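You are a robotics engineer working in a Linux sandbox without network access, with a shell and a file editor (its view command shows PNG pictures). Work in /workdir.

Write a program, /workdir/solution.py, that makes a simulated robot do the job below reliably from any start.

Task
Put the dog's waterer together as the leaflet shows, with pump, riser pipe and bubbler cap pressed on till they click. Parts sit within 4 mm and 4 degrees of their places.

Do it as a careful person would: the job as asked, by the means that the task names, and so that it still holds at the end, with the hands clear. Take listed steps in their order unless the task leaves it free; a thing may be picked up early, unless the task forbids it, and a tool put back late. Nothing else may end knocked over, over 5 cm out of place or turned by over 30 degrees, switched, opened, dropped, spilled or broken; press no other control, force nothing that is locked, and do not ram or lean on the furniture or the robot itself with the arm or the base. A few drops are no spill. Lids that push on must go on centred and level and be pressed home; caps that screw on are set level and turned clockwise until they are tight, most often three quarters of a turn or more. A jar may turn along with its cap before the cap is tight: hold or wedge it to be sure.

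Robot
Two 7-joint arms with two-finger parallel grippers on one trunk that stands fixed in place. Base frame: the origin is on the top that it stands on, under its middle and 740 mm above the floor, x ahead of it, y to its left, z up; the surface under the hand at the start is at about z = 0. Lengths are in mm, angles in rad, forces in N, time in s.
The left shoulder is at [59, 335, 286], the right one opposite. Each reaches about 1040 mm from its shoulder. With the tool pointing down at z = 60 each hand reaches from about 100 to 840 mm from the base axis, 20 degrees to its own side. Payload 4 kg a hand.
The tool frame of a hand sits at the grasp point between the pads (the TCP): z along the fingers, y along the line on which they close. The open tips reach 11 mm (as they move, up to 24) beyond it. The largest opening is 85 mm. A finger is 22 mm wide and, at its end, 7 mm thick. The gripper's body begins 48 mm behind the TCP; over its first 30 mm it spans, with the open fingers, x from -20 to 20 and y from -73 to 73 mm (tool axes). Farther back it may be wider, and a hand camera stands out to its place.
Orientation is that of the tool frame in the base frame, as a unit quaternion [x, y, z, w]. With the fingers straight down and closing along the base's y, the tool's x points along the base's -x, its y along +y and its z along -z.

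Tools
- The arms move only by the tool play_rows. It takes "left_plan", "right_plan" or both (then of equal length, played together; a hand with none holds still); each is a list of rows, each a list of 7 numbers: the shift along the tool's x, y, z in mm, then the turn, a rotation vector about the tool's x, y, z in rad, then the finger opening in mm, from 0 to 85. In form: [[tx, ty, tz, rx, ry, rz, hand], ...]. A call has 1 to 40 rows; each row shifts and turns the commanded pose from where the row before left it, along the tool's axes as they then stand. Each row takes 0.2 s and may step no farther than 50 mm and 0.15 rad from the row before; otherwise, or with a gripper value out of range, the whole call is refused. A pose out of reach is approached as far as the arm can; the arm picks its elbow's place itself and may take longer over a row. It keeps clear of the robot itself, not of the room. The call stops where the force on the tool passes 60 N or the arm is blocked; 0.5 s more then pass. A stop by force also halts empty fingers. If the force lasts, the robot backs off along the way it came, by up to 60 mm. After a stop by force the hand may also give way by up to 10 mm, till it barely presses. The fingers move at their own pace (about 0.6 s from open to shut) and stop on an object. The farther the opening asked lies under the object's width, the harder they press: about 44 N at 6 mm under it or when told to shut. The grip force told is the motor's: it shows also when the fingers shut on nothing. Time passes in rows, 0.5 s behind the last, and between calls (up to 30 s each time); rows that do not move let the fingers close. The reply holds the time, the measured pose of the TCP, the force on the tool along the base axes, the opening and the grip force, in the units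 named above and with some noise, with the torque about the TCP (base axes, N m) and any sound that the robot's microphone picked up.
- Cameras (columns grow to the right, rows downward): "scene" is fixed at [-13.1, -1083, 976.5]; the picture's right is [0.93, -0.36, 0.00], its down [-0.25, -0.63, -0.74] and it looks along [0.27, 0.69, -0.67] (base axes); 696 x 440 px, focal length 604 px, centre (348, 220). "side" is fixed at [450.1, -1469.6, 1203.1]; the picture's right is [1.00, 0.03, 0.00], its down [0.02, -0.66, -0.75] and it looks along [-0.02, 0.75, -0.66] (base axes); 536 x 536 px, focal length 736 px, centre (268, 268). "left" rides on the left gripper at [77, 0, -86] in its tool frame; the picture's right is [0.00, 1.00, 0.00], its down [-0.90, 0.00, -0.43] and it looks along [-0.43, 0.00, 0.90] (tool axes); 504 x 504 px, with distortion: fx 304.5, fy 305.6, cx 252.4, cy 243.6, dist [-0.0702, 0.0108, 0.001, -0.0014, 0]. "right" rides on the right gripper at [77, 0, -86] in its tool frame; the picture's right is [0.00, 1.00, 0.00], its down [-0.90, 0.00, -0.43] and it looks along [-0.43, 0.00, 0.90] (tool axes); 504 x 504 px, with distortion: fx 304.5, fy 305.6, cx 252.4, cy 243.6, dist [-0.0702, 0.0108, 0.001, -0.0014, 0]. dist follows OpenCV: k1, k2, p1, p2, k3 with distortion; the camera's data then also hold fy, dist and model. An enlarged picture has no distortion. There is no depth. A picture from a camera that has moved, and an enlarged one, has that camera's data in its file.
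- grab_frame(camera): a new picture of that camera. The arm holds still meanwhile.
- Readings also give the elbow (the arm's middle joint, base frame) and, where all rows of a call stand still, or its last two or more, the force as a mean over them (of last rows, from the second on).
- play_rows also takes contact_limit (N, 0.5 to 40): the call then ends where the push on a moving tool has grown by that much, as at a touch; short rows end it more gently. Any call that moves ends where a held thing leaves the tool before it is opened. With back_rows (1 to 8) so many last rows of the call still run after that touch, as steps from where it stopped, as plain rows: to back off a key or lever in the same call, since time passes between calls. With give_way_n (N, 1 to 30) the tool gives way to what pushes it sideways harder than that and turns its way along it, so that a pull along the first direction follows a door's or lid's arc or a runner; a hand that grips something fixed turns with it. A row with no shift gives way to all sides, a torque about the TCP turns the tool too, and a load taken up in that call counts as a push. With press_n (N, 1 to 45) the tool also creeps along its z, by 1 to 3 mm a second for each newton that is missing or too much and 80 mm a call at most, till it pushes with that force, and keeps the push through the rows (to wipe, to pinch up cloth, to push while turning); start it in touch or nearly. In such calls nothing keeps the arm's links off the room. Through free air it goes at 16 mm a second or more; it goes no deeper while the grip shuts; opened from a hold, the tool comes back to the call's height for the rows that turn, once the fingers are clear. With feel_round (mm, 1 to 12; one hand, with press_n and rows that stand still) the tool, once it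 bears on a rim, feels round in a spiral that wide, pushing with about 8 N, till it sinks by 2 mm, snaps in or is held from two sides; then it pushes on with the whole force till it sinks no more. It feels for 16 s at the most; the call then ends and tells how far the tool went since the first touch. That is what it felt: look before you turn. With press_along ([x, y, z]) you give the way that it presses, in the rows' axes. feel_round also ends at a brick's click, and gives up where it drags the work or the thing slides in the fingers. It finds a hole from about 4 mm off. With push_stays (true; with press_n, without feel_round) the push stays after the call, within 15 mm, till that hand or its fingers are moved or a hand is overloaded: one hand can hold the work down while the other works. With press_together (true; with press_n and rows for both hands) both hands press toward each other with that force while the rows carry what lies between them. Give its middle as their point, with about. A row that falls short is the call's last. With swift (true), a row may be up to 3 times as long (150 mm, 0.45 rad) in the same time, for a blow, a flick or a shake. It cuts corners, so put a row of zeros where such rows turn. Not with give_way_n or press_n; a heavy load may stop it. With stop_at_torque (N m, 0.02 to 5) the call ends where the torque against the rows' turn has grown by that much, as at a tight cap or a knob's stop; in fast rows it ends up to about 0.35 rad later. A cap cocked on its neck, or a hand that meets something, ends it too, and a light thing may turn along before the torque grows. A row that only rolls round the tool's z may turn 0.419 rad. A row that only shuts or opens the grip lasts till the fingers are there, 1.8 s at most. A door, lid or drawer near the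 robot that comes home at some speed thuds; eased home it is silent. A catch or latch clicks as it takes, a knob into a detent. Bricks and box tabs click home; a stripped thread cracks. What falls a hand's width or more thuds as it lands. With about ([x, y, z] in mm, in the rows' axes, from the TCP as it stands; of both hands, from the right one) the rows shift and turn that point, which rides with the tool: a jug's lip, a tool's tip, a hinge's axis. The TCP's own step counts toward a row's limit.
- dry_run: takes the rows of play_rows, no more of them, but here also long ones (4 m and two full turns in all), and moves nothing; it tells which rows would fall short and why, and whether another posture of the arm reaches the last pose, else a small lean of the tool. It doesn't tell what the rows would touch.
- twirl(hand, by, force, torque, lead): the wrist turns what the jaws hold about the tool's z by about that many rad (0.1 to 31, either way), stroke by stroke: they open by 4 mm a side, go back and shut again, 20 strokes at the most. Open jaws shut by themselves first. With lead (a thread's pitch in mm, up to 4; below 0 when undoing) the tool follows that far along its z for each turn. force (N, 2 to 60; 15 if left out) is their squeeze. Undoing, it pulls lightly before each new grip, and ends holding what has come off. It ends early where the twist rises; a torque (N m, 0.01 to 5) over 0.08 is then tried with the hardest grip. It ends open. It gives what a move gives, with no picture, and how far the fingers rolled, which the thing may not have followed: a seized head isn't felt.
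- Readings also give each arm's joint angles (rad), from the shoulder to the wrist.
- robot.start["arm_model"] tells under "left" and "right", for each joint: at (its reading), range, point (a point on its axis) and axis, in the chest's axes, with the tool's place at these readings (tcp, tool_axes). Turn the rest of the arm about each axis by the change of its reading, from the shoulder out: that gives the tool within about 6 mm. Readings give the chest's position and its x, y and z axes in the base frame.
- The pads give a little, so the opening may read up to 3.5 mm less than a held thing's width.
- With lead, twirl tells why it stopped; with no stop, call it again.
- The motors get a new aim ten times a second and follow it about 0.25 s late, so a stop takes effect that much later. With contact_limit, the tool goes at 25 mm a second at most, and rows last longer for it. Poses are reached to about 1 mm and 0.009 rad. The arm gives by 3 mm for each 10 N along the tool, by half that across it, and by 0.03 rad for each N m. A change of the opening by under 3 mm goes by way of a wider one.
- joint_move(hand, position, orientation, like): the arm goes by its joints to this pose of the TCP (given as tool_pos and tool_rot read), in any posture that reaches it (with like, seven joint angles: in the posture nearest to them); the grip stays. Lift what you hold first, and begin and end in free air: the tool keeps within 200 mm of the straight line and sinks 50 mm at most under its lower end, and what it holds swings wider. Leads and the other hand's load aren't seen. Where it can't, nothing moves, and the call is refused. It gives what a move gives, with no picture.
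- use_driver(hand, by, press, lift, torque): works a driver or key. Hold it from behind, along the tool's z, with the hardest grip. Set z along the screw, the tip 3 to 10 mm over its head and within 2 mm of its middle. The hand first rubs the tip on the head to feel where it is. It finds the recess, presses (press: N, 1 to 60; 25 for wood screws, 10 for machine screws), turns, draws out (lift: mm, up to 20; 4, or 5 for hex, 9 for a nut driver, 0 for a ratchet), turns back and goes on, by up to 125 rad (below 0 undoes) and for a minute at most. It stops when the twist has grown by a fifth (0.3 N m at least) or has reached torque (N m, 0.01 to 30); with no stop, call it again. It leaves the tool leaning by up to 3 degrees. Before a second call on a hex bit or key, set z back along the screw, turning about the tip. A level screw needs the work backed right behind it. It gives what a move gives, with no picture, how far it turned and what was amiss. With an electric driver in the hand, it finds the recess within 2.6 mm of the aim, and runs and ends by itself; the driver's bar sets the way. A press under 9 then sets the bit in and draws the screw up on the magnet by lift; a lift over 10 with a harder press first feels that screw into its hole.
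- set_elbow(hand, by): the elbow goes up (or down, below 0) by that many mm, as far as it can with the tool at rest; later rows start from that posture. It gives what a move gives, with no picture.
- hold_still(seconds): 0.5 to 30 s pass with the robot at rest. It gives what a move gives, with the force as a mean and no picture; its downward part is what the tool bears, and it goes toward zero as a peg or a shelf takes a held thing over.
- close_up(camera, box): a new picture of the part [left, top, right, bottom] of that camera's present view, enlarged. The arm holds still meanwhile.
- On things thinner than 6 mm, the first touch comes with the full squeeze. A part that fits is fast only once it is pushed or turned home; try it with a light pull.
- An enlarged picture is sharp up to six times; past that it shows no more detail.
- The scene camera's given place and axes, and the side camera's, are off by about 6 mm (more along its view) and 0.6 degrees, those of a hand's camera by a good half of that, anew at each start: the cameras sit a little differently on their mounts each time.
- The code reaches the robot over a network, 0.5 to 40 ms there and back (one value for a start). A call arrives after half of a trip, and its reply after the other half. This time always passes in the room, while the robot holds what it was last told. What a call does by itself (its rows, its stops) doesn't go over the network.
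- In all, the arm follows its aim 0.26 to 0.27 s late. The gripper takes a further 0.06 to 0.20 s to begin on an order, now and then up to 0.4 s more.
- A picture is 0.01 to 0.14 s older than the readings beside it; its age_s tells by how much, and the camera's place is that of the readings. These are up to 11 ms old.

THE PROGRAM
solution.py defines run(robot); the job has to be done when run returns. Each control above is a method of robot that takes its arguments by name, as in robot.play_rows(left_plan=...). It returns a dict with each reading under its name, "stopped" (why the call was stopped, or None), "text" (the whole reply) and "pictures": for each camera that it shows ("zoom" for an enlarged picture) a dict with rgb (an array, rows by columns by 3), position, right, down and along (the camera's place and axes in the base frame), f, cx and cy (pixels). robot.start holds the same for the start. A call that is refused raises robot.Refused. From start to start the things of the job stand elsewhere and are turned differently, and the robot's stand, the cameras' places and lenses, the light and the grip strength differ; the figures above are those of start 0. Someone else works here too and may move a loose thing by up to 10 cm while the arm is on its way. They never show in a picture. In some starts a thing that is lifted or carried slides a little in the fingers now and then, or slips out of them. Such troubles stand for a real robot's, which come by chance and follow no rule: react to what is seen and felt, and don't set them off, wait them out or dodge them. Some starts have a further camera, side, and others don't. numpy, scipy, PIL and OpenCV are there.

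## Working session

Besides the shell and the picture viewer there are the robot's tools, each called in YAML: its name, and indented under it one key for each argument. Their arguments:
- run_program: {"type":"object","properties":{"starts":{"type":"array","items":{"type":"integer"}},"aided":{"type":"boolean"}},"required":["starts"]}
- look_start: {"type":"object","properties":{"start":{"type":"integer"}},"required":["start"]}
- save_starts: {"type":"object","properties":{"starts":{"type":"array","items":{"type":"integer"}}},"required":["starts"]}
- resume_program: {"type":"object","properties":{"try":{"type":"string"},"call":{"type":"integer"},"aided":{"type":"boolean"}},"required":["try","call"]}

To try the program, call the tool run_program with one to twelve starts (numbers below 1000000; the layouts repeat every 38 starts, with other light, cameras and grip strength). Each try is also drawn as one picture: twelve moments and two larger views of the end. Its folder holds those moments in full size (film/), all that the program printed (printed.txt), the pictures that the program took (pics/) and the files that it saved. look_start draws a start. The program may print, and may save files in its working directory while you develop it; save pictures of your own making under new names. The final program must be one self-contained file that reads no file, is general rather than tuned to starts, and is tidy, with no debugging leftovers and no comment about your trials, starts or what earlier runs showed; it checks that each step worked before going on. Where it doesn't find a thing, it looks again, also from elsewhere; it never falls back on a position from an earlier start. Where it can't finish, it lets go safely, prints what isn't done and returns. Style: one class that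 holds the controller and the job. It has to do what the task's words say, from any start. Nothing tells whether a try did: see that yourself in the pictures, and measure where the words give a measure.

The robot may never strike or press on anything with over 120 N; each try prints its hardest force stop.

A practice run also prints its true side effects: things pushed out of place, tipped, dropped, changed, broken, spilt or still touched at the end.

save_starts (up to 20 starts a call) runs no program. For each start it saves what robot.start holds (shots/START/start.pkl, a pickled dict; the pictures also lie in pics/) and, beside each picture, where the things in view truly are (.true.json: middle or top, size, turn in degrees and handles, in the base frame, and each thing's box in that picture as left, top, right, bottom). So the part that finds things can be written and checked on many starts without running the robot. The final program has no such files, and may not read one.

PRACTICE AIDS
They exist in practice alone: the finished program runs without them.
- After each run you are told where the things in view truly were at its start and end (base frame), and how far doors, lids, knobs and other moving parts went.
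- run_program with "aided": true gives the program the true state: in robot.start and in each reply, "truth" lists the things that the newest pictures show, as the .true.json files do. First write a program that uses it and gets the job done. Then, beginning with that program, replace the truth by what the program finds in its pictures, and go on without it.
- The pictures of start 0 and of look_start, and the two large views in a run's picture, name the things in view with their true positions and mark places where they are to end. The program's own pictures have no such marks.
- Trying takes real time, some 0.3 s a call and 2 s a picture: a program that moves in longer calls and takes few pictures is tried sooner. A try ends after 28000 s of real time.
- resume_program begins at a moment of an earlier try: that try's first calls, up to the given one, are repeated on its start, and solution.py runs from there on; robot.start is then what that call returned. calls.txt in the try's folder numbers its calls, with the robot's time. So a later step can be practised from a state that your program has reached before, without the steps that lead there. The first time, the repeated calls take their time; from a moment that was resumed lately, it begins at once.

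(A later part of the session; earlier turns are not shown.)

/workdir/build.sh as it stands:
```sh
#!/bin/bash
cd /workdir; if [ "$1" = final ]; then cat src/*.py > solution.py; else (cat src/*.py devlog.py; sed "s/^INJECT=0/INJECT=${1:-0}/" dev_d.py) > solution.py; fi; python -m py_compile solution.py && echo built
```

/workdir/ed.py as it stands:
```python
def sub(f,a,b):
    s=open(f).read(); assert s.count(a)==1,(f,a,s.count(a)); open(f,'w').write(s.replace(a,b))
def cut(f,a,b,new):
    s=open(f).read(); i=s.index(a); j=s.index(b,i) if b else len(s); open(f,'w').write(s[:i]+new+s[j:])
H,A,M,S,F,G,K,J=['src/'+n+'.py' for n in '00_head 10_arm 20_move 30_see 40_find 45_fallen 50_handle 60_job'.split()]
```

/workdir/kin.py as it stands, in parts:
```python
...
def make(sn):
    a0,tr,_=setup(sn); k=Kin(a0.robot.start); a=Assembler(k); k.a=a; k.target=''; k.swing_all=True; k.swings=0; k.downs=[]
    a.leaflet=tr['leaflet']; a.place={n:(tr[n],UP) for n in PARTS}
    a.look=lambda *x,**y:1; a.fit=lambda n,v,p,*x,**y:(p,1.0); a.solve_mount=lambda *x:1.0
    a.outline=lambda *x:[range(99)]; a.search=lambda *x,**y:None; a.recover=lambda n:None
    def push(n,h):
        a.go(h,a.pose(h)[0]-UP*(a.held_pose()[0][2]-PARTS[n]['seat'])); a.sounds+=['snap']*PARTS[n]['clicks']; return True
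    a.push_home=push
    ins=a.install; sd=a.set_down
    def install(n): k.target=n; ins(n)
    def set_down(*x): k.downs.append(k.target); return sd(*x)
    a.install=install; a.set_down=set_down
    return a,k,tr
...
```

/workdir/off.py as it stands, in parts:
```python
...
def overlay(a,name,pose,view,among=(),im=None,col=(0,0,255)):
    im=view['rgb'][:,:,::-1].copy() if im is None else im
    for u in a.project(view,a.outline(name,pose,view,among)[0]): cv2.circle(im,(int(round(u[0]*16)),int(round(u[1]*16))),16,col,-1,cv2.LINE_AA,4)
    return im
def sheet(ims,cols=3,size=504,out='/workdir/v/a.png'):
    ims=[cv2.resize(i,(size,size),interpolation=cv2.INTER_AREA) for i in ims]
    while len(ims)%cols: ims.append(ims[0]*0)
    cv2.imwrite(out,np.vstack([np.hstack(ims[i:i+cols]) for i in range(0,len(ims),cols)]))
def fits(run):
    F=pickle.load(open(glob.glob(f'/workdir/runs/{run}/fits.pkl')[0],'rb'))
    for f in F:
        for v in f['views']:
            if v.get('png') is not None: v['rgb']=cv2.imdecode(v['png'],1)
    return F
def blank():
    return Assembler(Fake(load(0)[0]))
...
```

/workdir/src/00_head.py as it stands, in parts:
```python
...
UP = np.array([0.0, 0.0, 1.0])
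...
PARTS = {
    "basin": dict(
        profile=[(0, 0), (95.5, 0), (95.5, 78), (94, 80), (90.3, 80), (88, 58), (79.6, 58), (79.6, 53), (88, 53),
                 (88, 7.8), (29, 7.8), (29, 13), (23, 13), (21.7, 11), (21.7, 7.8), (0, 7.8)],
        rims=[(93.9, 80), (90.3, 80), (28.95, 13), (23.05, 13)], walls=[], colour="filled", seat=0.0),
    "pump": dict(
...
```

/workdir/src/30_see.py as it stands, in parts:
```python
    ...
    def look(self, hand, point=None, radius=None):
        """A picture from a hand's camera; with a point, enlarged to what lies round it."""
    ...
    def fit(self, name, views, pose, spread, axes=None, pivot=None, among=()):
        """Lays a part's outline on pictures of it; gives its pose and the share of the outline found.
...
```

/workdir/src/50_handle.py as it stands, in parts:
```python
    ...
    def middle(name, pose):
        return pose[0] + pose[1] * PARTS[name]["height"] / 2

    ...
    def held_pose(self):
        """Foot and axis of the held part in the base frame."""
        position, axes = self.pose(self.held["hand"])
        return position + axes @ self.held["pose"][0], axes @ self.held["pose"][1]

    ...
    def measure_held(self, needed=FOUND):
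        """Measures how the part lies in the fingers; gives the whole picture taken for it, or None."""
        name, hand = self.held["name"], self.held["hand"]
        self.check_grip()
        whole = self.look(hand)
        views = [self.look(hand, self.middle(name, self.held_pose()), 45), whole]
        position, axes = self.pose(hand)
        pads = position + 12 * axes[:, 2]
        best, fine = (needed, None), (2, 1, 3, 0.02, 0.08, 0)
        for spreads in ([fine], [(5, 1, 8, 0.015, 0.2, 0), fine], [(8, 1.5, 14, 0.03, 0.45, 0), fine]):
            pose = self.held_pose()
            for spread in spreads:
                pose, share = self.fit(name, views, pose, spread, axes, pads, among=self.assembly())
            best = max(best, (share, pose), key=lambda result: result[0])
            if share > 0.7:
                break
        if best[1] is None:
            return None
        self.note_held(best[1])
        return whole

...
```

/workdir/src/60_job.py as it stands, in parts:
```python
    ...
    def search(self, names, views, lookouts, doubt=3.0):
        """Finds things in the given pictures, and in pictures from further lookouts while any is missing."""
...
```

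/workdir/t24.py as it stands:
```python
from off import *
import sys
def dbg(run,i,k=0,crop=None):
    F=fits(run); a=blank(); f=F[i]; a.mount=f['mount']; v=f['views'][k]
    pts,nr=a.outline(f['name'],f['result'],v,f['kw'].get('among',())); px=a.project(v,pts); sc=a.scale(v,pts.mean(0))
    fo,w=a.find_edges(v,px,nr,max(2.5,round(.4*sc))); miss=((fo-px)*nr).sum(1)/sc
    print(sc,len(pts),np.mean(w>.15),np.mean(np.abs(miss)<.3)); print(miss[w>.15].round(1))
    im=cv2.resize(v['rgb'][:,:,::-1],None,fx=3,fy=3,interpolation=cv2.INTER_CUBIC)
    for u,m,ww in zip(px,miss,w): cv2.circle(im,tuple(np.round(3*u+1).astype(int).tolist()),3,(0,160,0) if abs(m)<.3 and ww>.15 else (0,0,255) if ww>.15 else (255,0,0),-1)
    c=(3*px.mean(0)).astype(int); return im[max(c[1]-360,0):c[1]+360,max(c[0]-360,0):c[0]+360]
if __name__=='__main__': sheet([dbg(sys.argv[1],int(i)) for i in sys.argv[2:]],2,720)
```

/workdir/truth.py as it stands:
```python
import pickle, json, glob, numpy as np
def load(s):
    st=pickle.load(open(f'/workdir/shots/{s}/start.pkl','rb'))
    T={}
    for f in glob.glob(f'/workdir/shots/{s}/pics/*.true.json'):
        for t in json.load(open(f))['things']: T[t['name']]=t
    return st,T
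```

```bash
cd /workdir && export OMP_NUM_THREADS=1 OPENBLAS_NUM_THREADS=1; python t24.py 035_start111 2 1 | grep -v "^\[\|^ "; grep -h "fit#2 pump" runs/03[345]_start111/log.txt runs/028_start111/log.txt | cut -c1-150
```

```text
5.057300458448119 234 0.9358974358974359 0.8974358974358975
5.519538597827485 261 0.9808429118773946 0.9272030651340997
    fit#2 pump right mid [387.01 -41.78 116.27] moved [-0.83  0.37 -0.83] tilt 0.4 q 0.88 true [387.0, -41.0, 117.0] tilt 0
    fit#2 pump right mid [389.39 -41.23 115.96] moved [-0.55  0.35 -0.44] tilt 0.7 q 0.84 true [389.0, -41.0, 117.0] tilt 0
    fit#2 pump right mid [388.84 -41.45 117.8 ] moved [-0.7   0.08 -0.4 ] tilt 0.2 q 0.56 true [389.0, -41.0, 118.0] tilt 0
    fit#2 pump right mid [389.15 -41.83 115.46] moved [-0.65  0.48 -1.34] tilt 0.7 q 0.84 true [389.0, -42.0, 116.0] tilt 1
```

View /workdir/v/a.png

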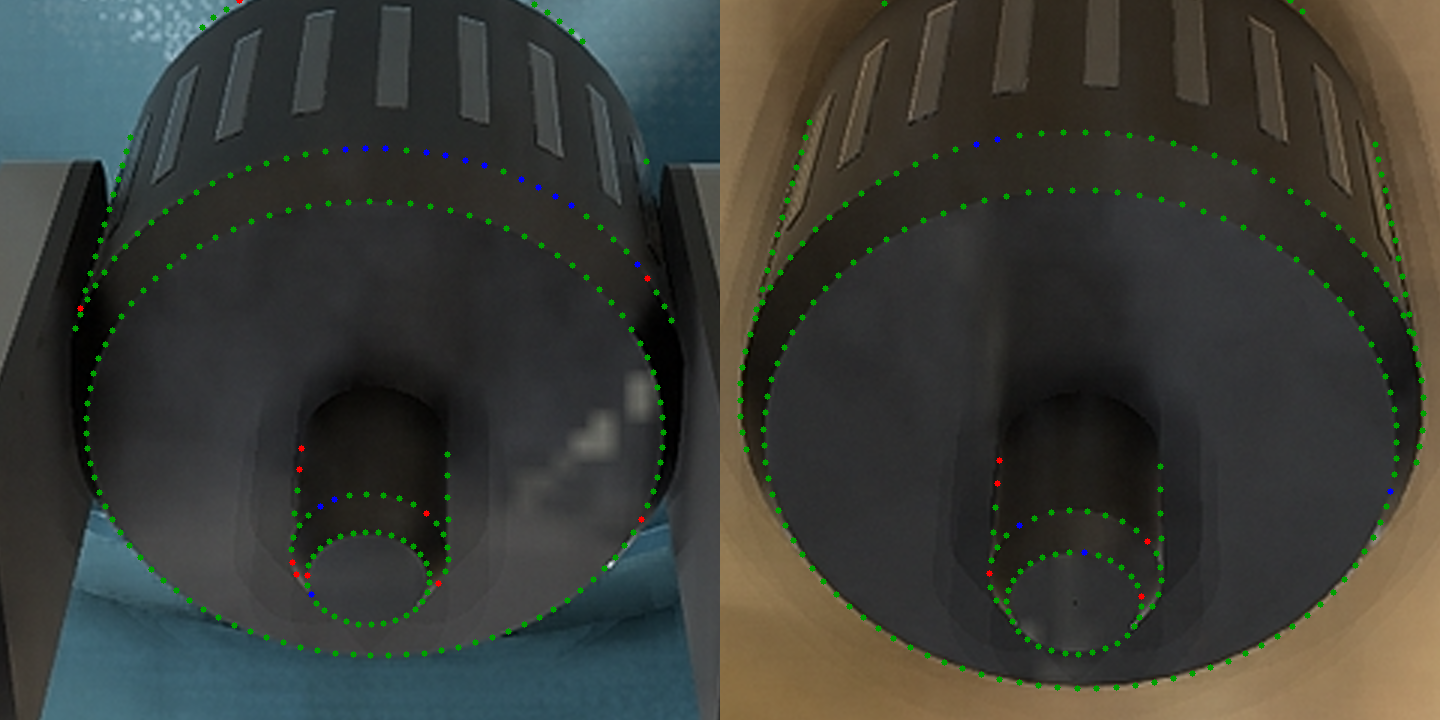

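```bash
cd /workdir && export OMP_NUM_THREADS=1 OPENBLAS_NUM_THREADS=1; python - <<'E' | grep -v "^\[\|^ "
from t24 import *
F=fits('035_start111'); 
sheet([dbg('035_start111',2,1),dbg('034_start111',2,1)],2,720)
E
grep -A4 "^52 " runs/035_start111/full.txt | cut -c1-300 | head -5; ls runs/035_start111/pics | sed -n 30,42p; cat runs/035_start111/pics/06[0-9]_right.json | cut -c1-400
```

```text
2.5471762737645443 227 0.7665198237885462 0.2775330396475771
2.5130429203851308 234 0.9102564102564102 0.7991452991452992
52 play_rows time_s: 128.5
left_tool_pos: [330.5, 300.4, 300.0]
left_tool_rot: [0.708, 0.706, 0.003, 0.0]
left_wrist_force: [-0.2, -0.2, 0.5]
left_moment: [-0.01, 0.02, 0.01]
047_zoom.png
052_zoom.json
052_zoom.png
057_zoom.json
057_zoom.png
067_right.json
067_right.png
069_zoom.json
069_zoom.png
073_right.json
073_right.png
075_zoom.json
075_zoom.png
{"position": [438.8, -101.5, 216.3], "right": [-0.7643, -0.6449, 0.0019], "down": [-0.5824, 0.6914, 0.4275], "along": [-0.277, 0.3257, -0.904], "f": 304.5, "cx": 252.4, "cy": 243.6, "fy": 305.6, "dist": [-0.0702, 0.0108, 0.001, -0.0014, 0], "model": "radial", "age_s": 0.04}
```

View /workdir/v/a.png

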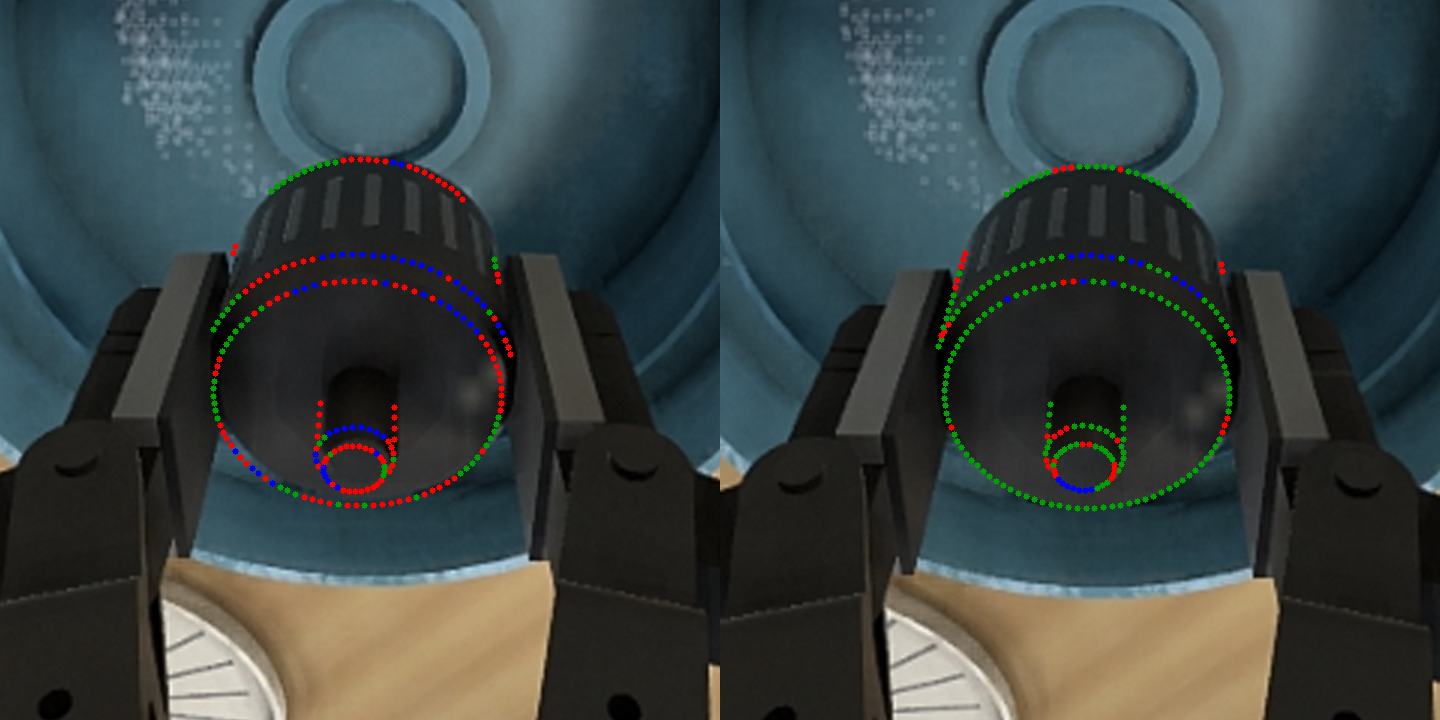

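```bash
cd /workdir && export OMP_NUM_THREADS=1 OPENBLAS_NUM_THREADS=1; grep -A3 "^5[3-6] " runs/035_start111/full.txt | cut -c1-200 | head -20; grep -A14 "^5[235] " runs/035_start111/full.txt | grep right_tool; python - <<'E'
from off import *
R=[]
for run in [r[5:] for r in glob.glob('runs/02[346]_*')+glob.glob('runs/03*')]:
    try: F=pickle.load(open(f'runs/{run}/fits.pkl','rb'))
    except Exception: continue
    for f in F:
        if len(f['views'])==2 and f['spread'][0]==2:
            u,v=f['views']; R.append((np.linalg.norm(u['eye']-v['eye']),np.linalg.norm((u['eye']-u['tool'][0])@u['tool'][1]-(v['eye']-v['tool'][0])@v['tool'][1])))
print(np.percentile(R,[50,90,99,100],axis=0))
E
```

```text
53 play_rows time_s: 129.2
left_tool_pos: [330.6, 300.4, 300.0]
left_tool_rot: [0.708, 0.706, 0.003, 0.0]
left_wrist_force: [0.5, 0.1, 0.8]
--
54 grab_frame taken
55 play_rows time_s: 130.0
left_tool_pos: [330.6, 300.4, 300.0]
left_tool_rot: [0.708, 0.706, 0.003, 0.0]
left_wrist_force: [0.7, -0.6, 0.6]
--
56 close_up 1.99 times; it has an f, cx and cy of its own
57 play_rows time_s: 134.8
left_tool_pos: [330.5, 300.4, 300.0]
left_tool_rot: [0.708, 0.706, 0.003, 0.0]
right_tool_pos: [389.0, -42.7, 129.8]
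right_tool_rot: [0.907, -0.421, 0.001, 0.0]
right_tool_pos: [389.3, -42.9, 129.7]
right_tool_rot: [0.907, -0.422, 0.0, 0.001]
right_tool_pos: [389.6, -41.9, 130.6]
right_tool_rot: [0.907, -0.422, 0.001, 0.0]
[[0.   0.1 ]
 [0.14 0.16]
 [0.72 0.32]
 [1.14 0.34]]
```

```bash
cd /workdir && export OMP_NUM_THREADS=1 OPENBLAS_NUM_THREADS=1; python - <<'E'
from ed import *
sub(K,"""        whole = self.look(hand)
        views = [self.look(hand, self.middle(name, self.held_pose()), 45), whole]
""","""        whole, close = self.look(hand), self.look(hand, self.middle(name, self.held_pose()), 45)
        views = [close, dict(whole, eye=close["eye"], axes=close["axes"], tool=close["tool"])]
""")
E
./build.sh 0; awk 'length>120{print FILENAME":"FNR": "$0}' src/*.py; (timeout 550 python kin.py > kin.out 2>&1 &) 
```

```text
built
src/00_head.py:40:         colour="pale", bands=[(14, 42), (14, 54), (14, 15), (76, None)], entry=50.0, seat=38.2, mate="pump", clicks=True),
src/30_see.py:10:             view.update(eye=view["eye"] - self.offset[hand], tool=self.pose(hand), opening=self.state[hand + "_opening"])
src/30_see.py:100:         steps = np.r_[np.arange(0.8, 12, 0.8), np.arange(12, np.linalg.norm(offsets, axis=1).max(initial=0) + size, 2.0)]
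src/30_see.py:175:             slopes = 100 * (np.array([self.project(view, move(points, 0.01 * spread * np.eye(6)[k])) for k in free]) - pixels)
src/40_find.py:49:             cv2.fillConvexPoly(mask, cv2.convexHull(np.round(8 * self.cell_of(eye, corners)).astype(np.int32)), 1, shift=3)
src/40_find.py:74:             points = np.dstack([grid[:, :1] + cos * back - sin * side, grid[:, 1:2] + sin * back + cos * side, up + 0 * cos])
src/40_find.py:108:         (hits, area), (spill, rim) = ([cv2.matchTemplate(layer, mask, cv2.TM_CCORR) / mask.sum() for layer in (colour, seen)]
src/45_fallen.py:32:             patch = dict(sheet, rgb=cv2.warpAffine(sheet["rgb"], warp, (200, 200)), focal=zoom * sheet["focal"], centre=centre)
src/45_fallen.py:35:             windows = sliding_window_view(np.pad(layers, [(0, 0), (reach, reach), (reach, reach)]), (2 * reach + 1,) * 2, (1, 2))
src/45_fallen.py:48:                 total = sum(cv2.warpAffine(plane, np.c_[np.eye(2), -rise * slant], plane.shape) for plane, slant in planes)
src/45_fallen.py:86:             pose, share = self.fit(name, views, (seat + shift, UP), (0.3, 0.3, 0.5, 0.005, 0.005, 0), among=self.assembly())
src/45_fallen.py:118:             share, pose = max((share, pose), self.fit_seated(name, views, self.mate_point(name)), key=lambda result: result[0])
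src/45_fallen.py:145:                 spots += self.hiding_places(name, self.look(vantage[0]) if vantage else self.look_out(lookout or lookouts[0]))
src/45_fallen.py:147:                     rated = [(penalty + np.hypot(*(spot - last)[:2]) + 250 * sum(np.linalg.norm(spot - old) < 30 for old in tried),
src/50_handle.py:221:                 angle, radius, height = polar[0] + share * (polar[1] - polar[0]) + np.sin(np.pi * share) * np.r_[0, bulge, lift]
src/50_handle.py:263:         leans = [lean for lean in upright - np.sign(upright) * np.arange(0, abs(upright) + 0.01, 0.08) if abs(lean) < 1.2]
src/50_handle.py:264:         attitudes = [(300 * abs(lean - upright), self.attitude(heading, lean)) for heading in HEADINGS for lean in leans]
```

run_program:
  starts: [110,204,257,276,106,274]
  aided: true

```text
start 110: the program ran to its end; ended at 1025 s after 527 calls; force stops 0; side effects: none; picture: runs/036_start110/film.png
truly, at the start (base frame, mm): waterer basin middle [360.0, -80.0, 40.0], turned -18.0 degrees; foam ring middle [465.0, -570.0, 12.0], turned -155.0 degrees; filter tray middle [401.0, 149.0, 10.0], turned -90.0 degrees; carbon filter middle [444.0, 369.0, 9.0], turned -159.0 degrees; drinking dish middle [318.0, -320.0, 12.0], turned 176.0 degrees; waterer pump middle [487.0, -246.0, 21.0], turned 134.0 degrees; riser pipe middle [507.0, -339.0, 38.0], turned 62.0 degrees; bubbler cap middle [520.0, -476.0, 13.0], turned -83.0 degrees; dog waterer leaflet middle [667.0, -88.0, 133.0], turned -88.0 degrees
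truly, at the end (base frame, mm): waterer basin middle [360.0, -80.0, 40.0], turned -18.0 degrees; foam ring middle [360.0, -81.0, 25.0], turned -85.0 degrees; filter tray middle [360.0, -80.0, 68.0], turned -120.0 degrees; carbon filter middle [360.0, -80.0, 70.0], turned -79.0 degrees; drinking dish middle [361.0, -80.0, 86.0], turned -145.0 degrees; waterer pump middle [360.0, -80.0, 29.0], turned 164.0 degrees; riser pipe middle [360.0, -80.0, 76.0], turned 100.0 degrees; bubbler cap middle [360.0, -80.0, 115.0], turned -23.0 degrees
The tray: it is not where it was seen.
  tray found ([403, 151, 10], 0) true ([401, 149, 10], 0) calls 141 156
The tray: it is not where it was seen.
  tray found ([405, 150, 10], 0) true ([401, 149, 10], 0) calls 162 177
The tray: it is not where it was seen.
  tray found ([402, 152, 17], 4) true ([401, 149, 10], 0) calls 188 203
The tray: it is not where it was seen.
  tray found ([403, 152, 17], 4) true ([401, 149, 10], 0) calls 209 224
The tray: it is not where it was seen.
  tray found ([403, 151, 17], 3) true ([401, 149, 10], 0) calls 235 398
The waterer is put together.
sn sn sn calls 527

start 204: the program ran to its end; ended at 479 s after 284 calls; force stops 0; side effects: none; picture: runs/036_start204/film.png
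truly, at the start (base frame, mm): waterer basin middle [259.0, 5.0, 40.0], turned -90.0 degrees; foam ring middle [421.0, -213.0, 12.0], turned 37.0 degrees; filter tray middle [246.0, 267.0, 10.0], turned -171.0 degrees; carbon filter middle [310.0, 484.0, 9.0], turned -95.0 degrees; drinking dish middle [222.0, -225.0, 12.0], turned -93.0 degrees; waterer pump middle [295.0, -420.0, 21.0], turned 17.0 degrees; riser pipe middle [394.0, -47.0, 38.0], turned 87.0 degrees; bubbler cap middle [534.0, -239.0, 13.0], turned 179.0 degrees; dog waterer leaflet middle [558.0, 159.0, 133.0], turned -89.0 degrees
truly, at the end (base frame, mm): waterer basin middle [259.0, 5.0, 40.0], turned -90.0 degrees; foam ring middle [259.0, 6.0, 25.0], turned 77.0 degrees; filter tray middle [259.0, 5.0, 68.0], turned 140.0 degrees; carbon filter middle [259.0, 5.0, 70.0], turned 175.0 degrees; drinking dish middle [259.0, 5.0, 86.0], turned -84.0 degrees; waterer pump middle [259.0, 5.0, 29.0], turned 97.0 degrees; bubbler cap middle [259.0, 5.0, 115.0], turned -132.0 degrees; dog waterer leaflet middle [558.0, 159.0, 133.0], turned -89.0 degrees
The dish: it is not where it was seen.
  dish found ([180, -196, 12], 0) true ([180, -196, 12], 0) calls 202 217
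The waterer is put together.
sn sn sn calls 284

start 257: the program ran to its end; ended at 546 s after 318 calls; force stops 0; side effects: none; picture: runs/036_start257/film.png
truly, at the start (base frame, mm): waterer basin middle [358.0, 17.0, 40.0], turned 95.0 degrees; foam ring middle [661.0, -230.0, 12.0], turned -118.0 degrees; filter tray middle [296.0, 318.0, 10.0], turned 5.0 degrees; carbon filter middle [558.0, 470.0, 9.0], turned 175.0 degrees; drinking dish middle [272.0, -217.0, 12.0], turned -4.0 degrees; waterer pump middle [354.0, -375.0, 21.0], turned 175.0 degrees; riser pipe middle [447.0, -253.0, 38.0], turned -144.0 degrees; bubbler cap middle [522.0, -187.0, 13.0], turned 168.0 degrees; dog waterer leaflet middle [599.0, 110.0, 133.0], turned -92.0 degrees
truly, at the end (base frame, mm): waterer basin middle [358.0, 17.0, 40.0], turned 95.0 degrees; foam ring middle [358.0, 18.0, 25.0], turned -70.0 degrees; filter tray middle [357.0, 16.0, 68.0], turned -45.0 degrees; carbon filter middle [358.0, 16.0, 70.0], turned 115.0 degrees; drinking dish middle [358.0, 17.0, 86.0], turned 15.0 degrees; waterer pump middle [358.0, 17.0, 29.0], turned -110.0 degrees; riser pipe middle [358.0, 17.0, 76.0], turned -105.0 degrees; bubbler cap middle [358.0, 17.0, 115.0], turned -162.0 degrees; dog waterer leaflet middle [599.0, 110.0, 133.0], turned -92.0 degrees
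The pump: it is not between the fingers.
  pump found ([360, -373, 21], 0) true ([359, -374, 21], 0) calls 52 67
The ring: it is not between the fingers.
  ring found ([662, -232, 12], 0) true ([661, -232, 12], 0) calls 114 129
The waterer is put together.
sn sn sn calls 318

start 276: the program ran to its end; ended at 485 s after 297 calls; force stops 0; side effects: none; picture: runs/036_start276/film.png
truly, at the start (base frame, mm): waterer basin middle [367.0, -133.0, 40.0], turned -111.0 degrees; foam ring middle [428.0, -554.0, 12.0], turned -53.0 degrees; filter tray middle [165.0, 138.0, 10.0], turned -14.0 degrees; carbon filter middle [396.0, 182.0, 9.0], turned -104.0 degrees; drinking dish middle [264.0, -380.0, 12.0], turned 2.0 degrees; waterer pump middle [525.0, -332.0, 21.0], turned -113.0 degrees; riser pipe middle [546.0, -578.0, 38.0], turned 138.0 degrees; bubbler cap middle [514.0, -468.0, 13.0], turned -158.0 degrees; dog waterer leaflet middle [665.0, -77.0, 133.0], turned -89.0 degrees
truly, at the end (base frame, mm): waterer basin middle [367.0, -133.0, 40.0], turned -111.0 degrees; foam ring middle [367.0, -134.0, 25.0], turned 12.0 degrees; filter tray middle [367.0, -133.0, 68.0], turned -14.0 degrees; carbon filter middle [368.0, -133.0, 70.0], turned -127.0 degrees; drinking dish middle [366.0, -134.0, 86.0], turned 45.0 degrees; waterer pump middle [367.0, -133.0, 29.0], turned -83.0 degrees; riser pipe middle [367.0, -133.0, 76.0], turned -163.0 degrees; bubbler cap middle [367.0, -133.0, 115.0], turned -108.0 degrees
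The dish: the right  9 (right hand): the held thing left the tool; the commanded
  dish found ([264, -380, 12], 0) true ([264, -380, 12], 0) calls 214 229
The waterer is put together.
sn sn sn calls 297

start 106: the program ran to its end; ended at 458 s after 263 calls; force stops 0; side effects: none; picture: runs/036_start106/film.png
truly, at the start (base frame, mm): waterer basin middle [314.0, -61.0, 40.0], turned -70.0 degrees; foam ring middle [184.0, -458.0, 12.0], turned -104.0 degrees; filter tray middle [263.0, 187.0, 10.0], turned -92.0 degrees; carbon filter middle [402.0, 418.0, 9.0], turned -100.0 degrees; drinking dish middle [525.0, -373.0, 12.0], turned -118.0 degrees; waterer pump middle [350.0, -495.0, 21.0], turned 32.0 degrees; riser pipe middle [391.0, 199.0, 38.0], turned -28.0 degrees; bubbler cap middle [151.0, -344.0, 13.0], turned -161.0 degrees; dog waterer leaflet middle [624.0, 40.0, 133.0], turned -90.0 degrees
truly, at the end (base frame, mm): waterer basin middle [314.0, -61.0, 40.0], turned -70.0 degrees; foam ring middle [313.0, -61.0, 25.0], turned -5.0 degrees; filter tray middle [314.0, -61.0, 68.0], turned -112.0 degrees; carbon filter middle [313.0, -61.0, 70.0], turned -170.0 degrees; drinking dish middle [313.0, -61.0, 86.0], turned -67.0 degrees; waterer pump middle [314.0, -61.0, 29.0], turned 112.0 degrees; riser pipe middle [314.0, -61.0, 76.0], turned -68.0 degrees; bubbler cap middle [314.0, -61.0, 115.0], turned -102.0 degrees; dog waterer leaflet middle [624.0, 40.0, 133.0], turned -90.0 degrees
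The waterer is put together.
sn sn sn calls 263

start 274: the program ran to its end; ended at 828 s after 441 calls; force stops 0; side effects: none; picture: runs/036_start274/film.png
truly, at the start (base frame, mm): waterer basin middle [225.0, -21.0, 40.0], turned -98.0 degrees; foam ring middle [520.0, -506.0, 12.0], turned -134.0 degrees; filter tray middle [314.0, 210.0, 10.0], turned -99.0 degrees; carbon filter middle [343.0, 450.0, 9.0], turned 79.0 degrees; drinking dish middle [293.0, -281.0, 12.0], turned -96.0 degrees; waterer pump middle [267.0, -472.0, 21.0], turned -3.0 degrees; riser pipe middle [407.0, 77.0, 38.0], turned -42.0 degrees; bubbler cap middle [476.0, -354.0, 13.0], turned -169.0 degrees; dog waterer leaflet middle [617.0, 2.0, 133.0], turned -98.0 degrees
truly, at the end (base frame, mm): waterer basin middle [225.0, -21.0, 40.0], turned -98.0 degrees; foam ring middle [225.0, -22.0, 25.0], turned -54.0 degrees; filter tray middle [225.0, -21.0, 68.0], turned -138.0 degrees; carbon filter middle [224.0, -22.0, 70.0], turned -10.0 degrees; drinking dish middle [224.0, -21.0, 86.0], turned -47.0 degrees; waterer pump middle [225.0, -21.0, 29.0], turned 50.0 degrees; riser pipe middle [225.0, -21.0, 76.0], turned -73.0 degrees; bubbler cap middle [225.0, -21.0, 115.0], turned -107.0 degrees
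The pump: it is not between the fingers.
  pump found ([321, -306, 26], 143) true ([321, -306, 27], 142) calls 67 93
The pump: it is not where it was seen.
  pump found ([321, -306, 26], 143) true ([321, -306, 27], 142) calls 104 119
The pump: the right arm was stopped: stopped (right hand): the held thing left t
  pump found ([362, -254, 29], 90) true ([362, -254, 29], 90) calls 139 154
The pump: it is not between the fingers.
  pump found ([247, -345, 28], 90) true ([247, -345, 29], 90) calls 167 193
The waterer is put together.
th th sn sn sn calls 441
```

```bash
cd /workdir && export OMP_NUM_THREADS=1 OPENBLAS_NUM_THREADS=1; cat kin.out; grep "fit#.* tray\|identify tray 0.[4-9]\|find tray" runs/036_start110/log.txt | cut -c1-150 | head -40; python - <<'E' | grep -v "^\[\|^ "
from t24 import *
F=fits('036_start110'); I=[i for i,f in enumerate(F) if f['name']=='tray']; print(I)
a=blank(); ims=[]
for i in (I[0],I[1],I[-2]):
    f=F[i]; a.mount=f['mount']; v=f['views'][0]; ims.append(v['rgb'][:,:,::-1].copy())
for i in (I[0],I[1],I[-2]):
    f=F[i]; a.mount=f['mount']; v=f['views'][0]; ims.append(overlay(a,'tray',f['result'],v,f['kw'].get('among',())))
sheet(ims,3,504)
E
```

```text
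Traceback (most recent call last):
  File "/workdir/kin.py", line 51, in <module>
    with contextlib.redirect_stdout(f): a.work()
                                        ~~~~~~^^
  File "<string>", line 1536, in work
  File "/workdir/kin.py", line 43, in install
    def install(n): k.target=n; ins(n)
                                ~~~^^^
  File "<string>", line 1505, in install
  File "<string>", line 1425, in join
  File "<string>", line 1402, in insert
  File "<string>", line 1054, in measure_held
TypeError: 'int' object is not subscriptable
    find tray (array([401.98, 148.92,  10.  ]), array([0., 0., 1.])) true [401.0, 149.0, 10.0] 0
    fit#17 tray left mid [404.48 154.24  10.  ] moved [2.51 5.32 0.  ] tilt 0.0 q 0.44 true [401.0, 149.0, 10.0] tilt 0
    identify tray 0.55 (array([402.4 , 150.55,  12.1 ]), array([-0.04, -0.02,  1.  ]))
    fit#18 tray left mid [404.49 154.26  10.  ] moved [1.65 3.47 0.  ] tilt 0.0 q 0.35 true [401.0, 149.0, 10.0] tilt 0
    identify tray 0.61 (array([405.41, 149.83,   9.31]), array([0.02, 0.  , 1.  ]))
    fit#19 tray left mid [397.51 142.16  10.  ] moved [-7.7  -7.66  0.  ] tilt 0.0 q 0.52 true [401.0, 149.0, 10.0] tilt 0
    fit#20 tray left mid [395.32 139.33  10.  ] moved [-2.19 -2.83  0.  ] tilt 0.0 q 0.42 true [401.0, 149.0, 10.0] tilt 0
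    identify tray 0.66 (array([402.02, 152.27,  17.14]), array([0.01, 0.07, 1.  ]))
    fit#21 tray left mid [402.94 159.3   17.14] moved [0.92 7.03 0.  ] tilt 3.9 q 0.34 true [401.0, 149.0, 10.0] tilt 0
    identify tray 0.68 (array([402.59, 151.75,  16.96]), array([0.02, 0.06, 1.  ]))
    fit#22 tray left mid [405.42 158.46  16.96] moved [2.83 6.71 0.  ] tilt 3.8 q 0.45 true [401.0, 149.0, 10.0] tilt 0
    fit#23 tray left mid [403.89 155.87  16.96] moved [-1.53 -2.6   0.  ] tilt 3.8 q 0.4 true [401.0, 149.0, 10.0] tilt 0
    identify tray 0.54 (array([402.31, 151.21,  11.55]), array([-0.04, -0.01,  1.  ]))
    identify tray 0.66 (array([403.15, 151.37,  16.99]), array([0.04, 0.04, 1.  ]))
    fit#24 tray left mid [399.46 146.05  16.99] moved [-3.69 -5.32  0.  ] tilt 3.0 q 0.54 true [401.0, 149.0, 10.0] tilt 0
    fit#25 tray left mid [397.04 144.23  16.99] moved [-2.41 -1.82  0.  ] tilt 3.0 q 0.62 true [401.0, 149.0, 10.0] tilt 0
    fit#26 tray left mid [391.28 -72.04 135.09] moved [ 2.75  0.29 -3.41] tilt 0.4 q 0.65 true [395.0, -71.0, 132.0] tilt 3
    fit#27 tray left mid [394.04 -71.25 132.14] moved [ 5.79  1.15 -6.37] tilt 1.2 q 0.85 true [395.0, -71.0, 132.0] tilt 3
    fit#28 tray left mid [394.12 -71.34 132.08] moved [ 0.12 -0.17 -0.05] tilt 1.5 q 0.86 true [395.0, -71.0, 132.0] tilt 3
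    fit#30 tray left mid [360.59 -80.43  69.03] moved [ 0.3  -0.    0.73] tilt 0.2 q 0.66 true [361.0, -80.0, 68.0] tilt 0
    fit#31 tray left mid [361.66 -80.46  68.6 ] moved [-0.06 -0.03  0.3 ] tilt 0.0 q 0.5 true [361.0, -80.0, 68.0] tilt 0
    fit#32 tray left mid [361.15 -79.28  68.21] moved [ 0.15 -0.09 -0.09] tilt 0.1 q 0.46 true [361.0, -80.0, 68.0] tilt 0
    fit#33 tray left mid [359.47 -79.    68.44] moved [-0.15  0.22  0.14] tilt 0.1 q 0.23 true [361.0, -80.0, 68.0] tilt 0
    fit#34 tray left mid [358.98 -80.42  68.39] moved [0.07 0.   0.09] tilt 0.0 q 0.25 true [361.0, -80.0, 68.0] tilt 0
    fit#35 tray left mid [359.63 -81.67  68.41] moved [ 0.01 -0.04  0.11] tilt 0.0 q 0.23 true [361.0, -80.0, 68.0] tilt 0
    fit#36 tray left mid [361.09 -81.43  68.43] moved [0.08 0.22 0.13] tilt 0.1 q 0.33 true [361.0, -80.0, 68.0] tilt 0
```

View /workdir/v/a.png

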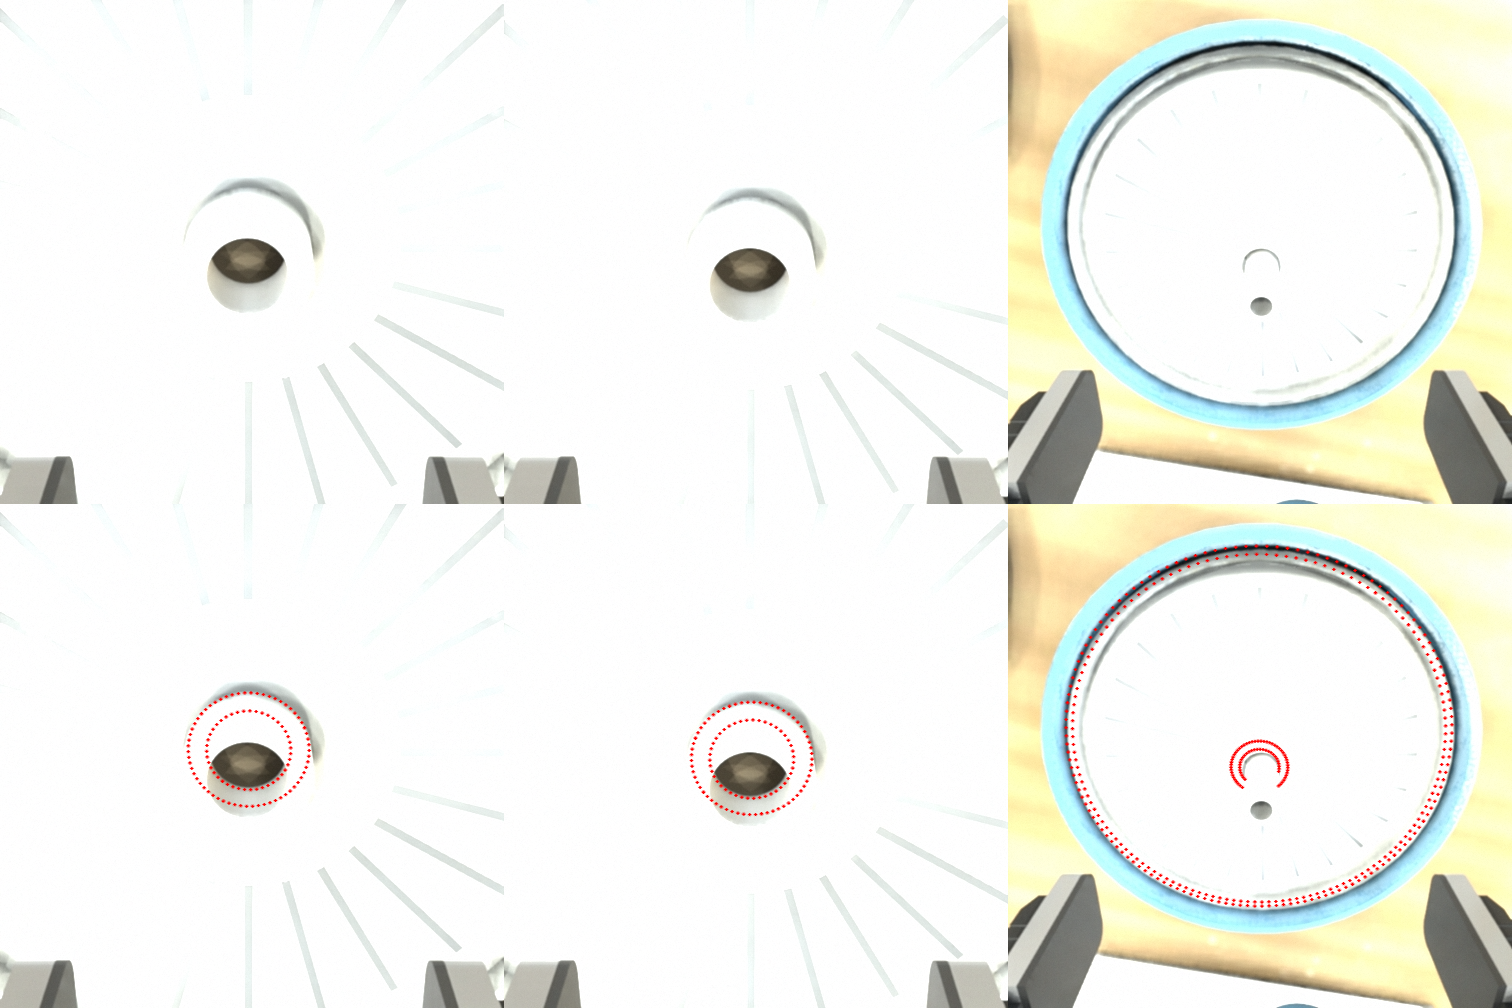

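```bash
cd /workdir && export OMP_NUM_THREADS=1 OPENBLAS_NUM_THREADS=1; sed -i 's/a.look=lambda \*x,\*\*y:1;/a.look=lambda *x,**y:dict(eye=0,axes=0,tool=0);/' kin.py; cat > t28.py <<'E'
from off import *
import re,sys
from multiprocessing import Pool
N=sys.argv[1]; base=list(PARTS[N]['rims']); VAR=eval(sys.argv[2])
def one(run):
    cv2.setNumThreads(1); a=blank(); out=[]; L=[l for l in open(f'runs/{run}/log.txt') if 'fit#' in l]
    try: F=pickle.load(open(f'runs/{run}/fits.pkl','rb'))
    except Exception: return []
    prev=None
    for i,(l,f) in enumerate(zip(L,F)):
        m=re.search(r'true (\[.*?\]) tilt (\d+)',l)
        if f['name']!=N or not m: continue
        t=np.array(eval(m[1])); a.mount=f['mount']; sp=f['spread']; pose=f['pose']
        if sp[2]==0:
            kind='m%d'%sp[0]
            if m[2]!='0' or t[2]>15 or np.linalg.norm(t-a.middle(N,pose))>14: continue
            pose=(np.r_[t[:2]+.35*sp[0]*np.array([np.cos(i),np.sin(i)]),0],UP)
        elif len(f['views'])==2 and sp[0]==2 and prev!=i-1: kind='held'
        elif len(f['views'])==1 and prev!=i-1: kind='seat'
        else: prev=i; continue
        prev=i
        for v in f['views']: v['rgb']=cv2.imdecode(v['png'],1)
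        r=[]
        for var in VAR:
            PARTS[N]['rims']=base+var; p,q=a.fit(N,f['views'],pose,sp,*f['k'],**f['kw']); r.append((q,np.linalg.norm(a.middle(N,p)-t)))
        out.append((kind,run,i,r))
    return out
if __name__=='__main__':
    with Pool() as P: R=sum(P.map(one,[r[5:] for p in sys.argv[3:] for r in glob.glob(f'runs/{p}_*')],1),[])
    for k in sorted({r[0] for r in R}):
        for j,var in enumerate(VAR):
            v=np.array([r[3][j] for r in R if r[0]==k]); print(k,len(v),var,'q',np.sort(v[:,0])[:4],round(np.median(v[:,0]),2),'err',np.sort(v[:,1])[::-1][:5],round(np.median(v[:,1]),2))
E
python t28.py tray "[[],[(8.7,0)],[(8.7,1.5)],[(8.7,2.5)],[(8.7,0),(14,3)],[(8.7,1.5),(14,3)]]" 036 026 024 023
```

```text
held 1 [] q [0.81] 0.81 err [0.79] 0.79
held 1 [(8.7, 0)] q [0.81] 0.81 err [0.79] 0.79
held 1 [(8.7, 1.5)] q [0.81] 0.81 err [0.79] 0.79
held 1 [(8.7, 2.5)] q [0.81] 0.81 err [0.79] 0.79
held 1 [(8.7, 0), (14, 3)] q [0.76] 0.76 err [0.8] 0.8
held 1 [(8.7, 1.5), (14, 3)] q [0.76] 0.76 err [0.8] 0.8
m10 31 [] q [0.37 0.37 0.4  0.42] 0.81 err [6.81 6.64 6.32 6.27 1.02] 0.59
m10 31 [(8.7, 0)] q [0.35 0.41 0.42 0.44] 0.72 err [7.79 7.71 6.14 1.09 1.01] 0.59
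m10 31 [(8.7, 1.5)] q [0.44 0.46 0.48 0.53] 0.72 err [1.7  1.06 1.04 1.03 0.99] 0.57
m10 31 [(8.7, 2.5)] q [0.5  0.54 0.55 0.58] 0.84 err [1.04 1.01 0.95 0.93 0.83] 0.57
m10 31 [(8.7, 0), (14, 3)] q [0.44 0.47 0.5  0.5 ] 0.69 err [1.06 1.06 1.   0.98 0.92] 0.56
m10 31 [(8.7, 1.5), (14, 3)] q [0.57 0.57 0.58 0.62] 0.71 err [1.14 1.1  1.1  1.07 1.04] 0.57
m3 27 [] q [0.59 0.69 0.7  0.71] 0.91 err [1.57 1.27 1.24 1.17 1.02] 0.53
m3 27 [(8.7, 0)] q [0.6  0.66 0.69 0.71] 0.84 err [1.56 1.27 1.24 1.17 1.02] 0.53
m3 27 [(8.7, 1.5)] q [0.63 0.66 0.69 0.71] 0.84 err [1.58 1.27 1.24 1.17 1.02] 0.53
m3 27 [(8.7, 2.5)] q [0.67 0.69 0.7  0.74] 0.91 err [1.56 1.27 1.24 1.17 1.02] 0.52
m3 27 [(8.7, 0), (14, 3)] q [0.64 0.66 0.71 0.73] 0.8 err [1.59 1.3  1.24 1.15 1.03] 0.57
m3 27 [(8.7, 1.5), (14, 3)] q [0.59 0.68 0.73 0.73] 0.79 err [1.61 1.3  1.24 1.15 1.03] 0.58
seat 23 [] q [0.57 0.64 0.65 0.66] 0.79 err [1.27 1.2  1.19 1.09 1.08] 0.84
seat 23 [(8.7, 0)] q [0.57 0.63 0.65 0.66] 0.79 err [1.27 1.2  1.19 1.08 1.08] 0.83
seat 23 [(8.7, 1.5)] q [0.56 0.63 0.64 0.66] 0.79 err [1.28 1.2  1.19 1.09 1.08] 0.84
seat 23 [(8.7, 2.5)] q [0.57 0.63 0.64 0.66] 0.79 err [1.28 1.2  1.19 1.09 1.09] 0.83
seat 23 [(8.7, 0), (14, 3)] q [0.53 0.59 0.59 0.61] 0.75 err [1.29 1.19 1.17 1.1  1.09] 0.83
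seat 23 [(8.7, 1.5), (14, 3)] q [0.52 0.58 0.59 0.61] 0.76 err [1.29 1.19 1.17 1.1  1.09] 0.83
```

```bash
cd /workdir && export OMP_NUM_THREADS=1 OPENBLAS_NUM_THREADS=1; sed -i "s/sp\[0\]==2 and prev!=i-1: kind='held'/sp[0]==2 and (prev!=i-1 or F[i-1]['spread'][2]==0): kind='held'/" t28.py; python t28.py tray "[[(8.7,2.5)],[(8.7,3)],[(8.7,3.5)],[(8.7,2.8),(14,3)],[(8.7,2.8),(14,17.5)]]" 036 026 024 023 | grep -v seat;  python t28.py dish "[[],[(8.7,2.5)],[(8.7,1)]]" 036 026 024 023;  python t28.py filter "[[],[(14.7,2.5)],[(14.7,0)]]" 036 026 024 023
```

```text
held 24 [(8.7, 2.5)] q [0.6  0.75 0.77 0.77] 0.84 err [5.64 1.27 1.04 1.02 0.91] 0.78
held 24 [(8.7, 3)] q [0.61 0.75 0.77 0.77] 0.83 err [5.39 1.12 1.04 1.02 0.98] 0.79
held 24 [(8.7, 3.5)] q [0.63 0.75 0.77 0.77] 0.84 err [5.16 1.12 1.04 1.   0.91] 0.78
held 24 [(8.7, 2.8), (14, 3)] q [0.57 0.76 0.76 0.76] 0.8 err [5.29 1.13 1.13 1.05 1.01] 0.81
held 24 [(8.7, 2.8), (14, 17.5)] q [0.62 0.75 0.75 0.76] 0.83 err [5.49 1.13 1.07 1.06 1.04] 0.79
m10 31 [(8.7, 2.5)] q [0.5  0.54 0.55 0.58] 0.84 err [1.04 1.01 0.95 0.93 0.83] 0.57
m10 31 [(8.7, 3)] q [0.5  0.54 0.58 0.58] 0.84 err [1.01 0.92 0.91 0.86 0.85] 0.53
m10 31 [(8.7, 3.5)] q [0.5  0.57 0.58 0.59] 0.84 err [0.99 0.9  0.89 0.87 0.79] 0.51
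m10 31 [(8.7, 2.8), (14, 3)] q [0.6  0.61 0.63 0.63] 0.79 err [1.06 1.   0.93 0.93 0.87] 0.53
m10 31 [(8.7, 2.8), (14, 17.5)] q [0.35 0.42 0.42 0.46] 0.82 err [6.62 1.04 0.95 0.94 0.88] 0.56
m3 27 [(8.7, 2.5)] q [0.67 0.69 0.7  0.74] 0.91 err [1.56 1.27 1.24 1.17 1.02] 0.52
m3 27 [(8.7, 3)] q [0.62 0.69 0.71 0.77] 0.89 err [1.55 1.27 1.24 1.17 1.02] 0.55
m3 27 [(8.7, 3.5)] q [0.66 0.69 0.69 0.7 ] 0.86 err [1.56 1.27 1.24 1.17 1.02] 0.54
m3 27 [(8.7, 2.8), (14, 3)] q [0.64 0.69 0.73 0.74] 0.82 err [1.58 1.3  1.24 1.15 1.03] 0.56
m3 27 [(8.7, 2.8), (14, 17.5)] q [0.64 0.65 0.7  0.73] 0.89 err [1.59 1.3  1.26 1.19 1.06] 0.55
held 24 [] q [0.78 0.79 0.79 0.83] 0.91 err [1.27 1.05 1.03 1.02 0.95] 0.58
held 24 [(8.7, 2.5)] q [0.78 0.79 0.79 0.83] 0.89 err [1.26 1.05 1.03 1.01 0.95] 0.58
held 24 [(8.7, 1)] q [0.78 0.79 0.79 0.83] 0.91 err [1.27 1.06 1.05 1.03 0.95] 0.57
m10 26 [] q [0.73 0.83 0.87 0.92] 0.98 err [1.39 0.98 0.87 0.84 0.76] 0.42
m10 26 [(8.7, 2.5)] q [0.67 0.76 0.77 0.84] 0.9 err [1.39 0.98 0.87 0.84 0.76] 0.42
m10 26 [(8.7, 1)] q [0.69 0.76 0.77 0.84] 0.9 err [1.39 0.98 0.87 0.84 0.75] 0.42
m3 25 [] q [0.75 0.76 0.79 0.83] 0.96 err [1.35 1.25 0.98 0.86 0.78] 0.53
m3 25 [(8.7, 2.5)] q [0.75 0.76 0.79 0.83] 0.92 err [1.35 1.25 0.98 0.86 0.78] 0.53
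m3 25 [(8.7, 1)] q [0.75 0.76 0.79 0.83] 0.93 err [1.35 1.25 0.98 0.86 0.78] 0.53
seat 23 [] q [0.78 0.84 0.9  0.9 ] 0.94 err [1.05 1.03 0.87 0.86 0.86] 0.59
seat 23 [(8.7, 2.5)] q [0.78 0.84 0.9  0.9 ] 0.94 err [1.05 1.03 0.87 0.86 0.85] 0.59
seat 23 [(8.7, 1)] q [0.78 0.84 0.9  0.9 ] 0.94 err [1.05 1.03 0.87 0.86 0.86] 0.59
held 26 [] q [0.92 0.93 0.95 0.95] 0.97 err [1.35 0.94 0.87 0.85 0.84] 0.62
held 26 [(14.7, 2.5)] q [0.89 0.91 0.91 0.92] 0.94 err [1.33 0.93 0.87 0.83 0.83] 0.62
held 26 [(14.7, 0)] q [0.85 0.86 0.86 0.86] 0.9 err [1.35 0.94 0.86 0.84 0.84] 0.62
m10 26 [] q [0.96 0.96 0.97 0.97] 0.99 err [1.17 1.13 0.93 0.84 0.74] 0.49
m10 26 [(14.7, 2.5)] q [0.95 0.96 0.96 0.96] 0.98 err [1.15 1.11 0.94 0.86 0.73] 0.48
m10 26 [(14.7, 0)] q [0.83 0.84 0.85 0.85] 0.86 err [1.17 1.14 0.92 0.83 0.74] 0.5
m3 26 [] q [0.95 0.95 0.95 0.96] 0.99 err [1.72 1.37 1.02 0.97 0.81] 0.56
m3 26 [(14.7, 2.5)] q [0.9  0.91 0.92 0.92] 0.95 err [1.72 1.36 1.04 0.96 0.8 ] 0.56
m3 26 [(14.7, 0)] q [0.88 0.89 0.89 0.89] 0.91 err [1.72 1.37 1.02 0.96 0.81] 0.56
seat 23 [] q [0.84 0.84 0.85 0.87] 0.98 err [1.2  1.09 0.88 0.84 0.83] 0.6
seat 23 [(14.7, 2.5)] q [0.83 0.84 0.84 0.87] 0.97 err [1.2  1.09 0.88 0.84 0.83] 0.6
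seat 23 [(14.7, 0)] q [0.83 0.84 0.85 0.87] 0.97 err [1.2  1.09 0.88 0.84 0.83] 0.6
```

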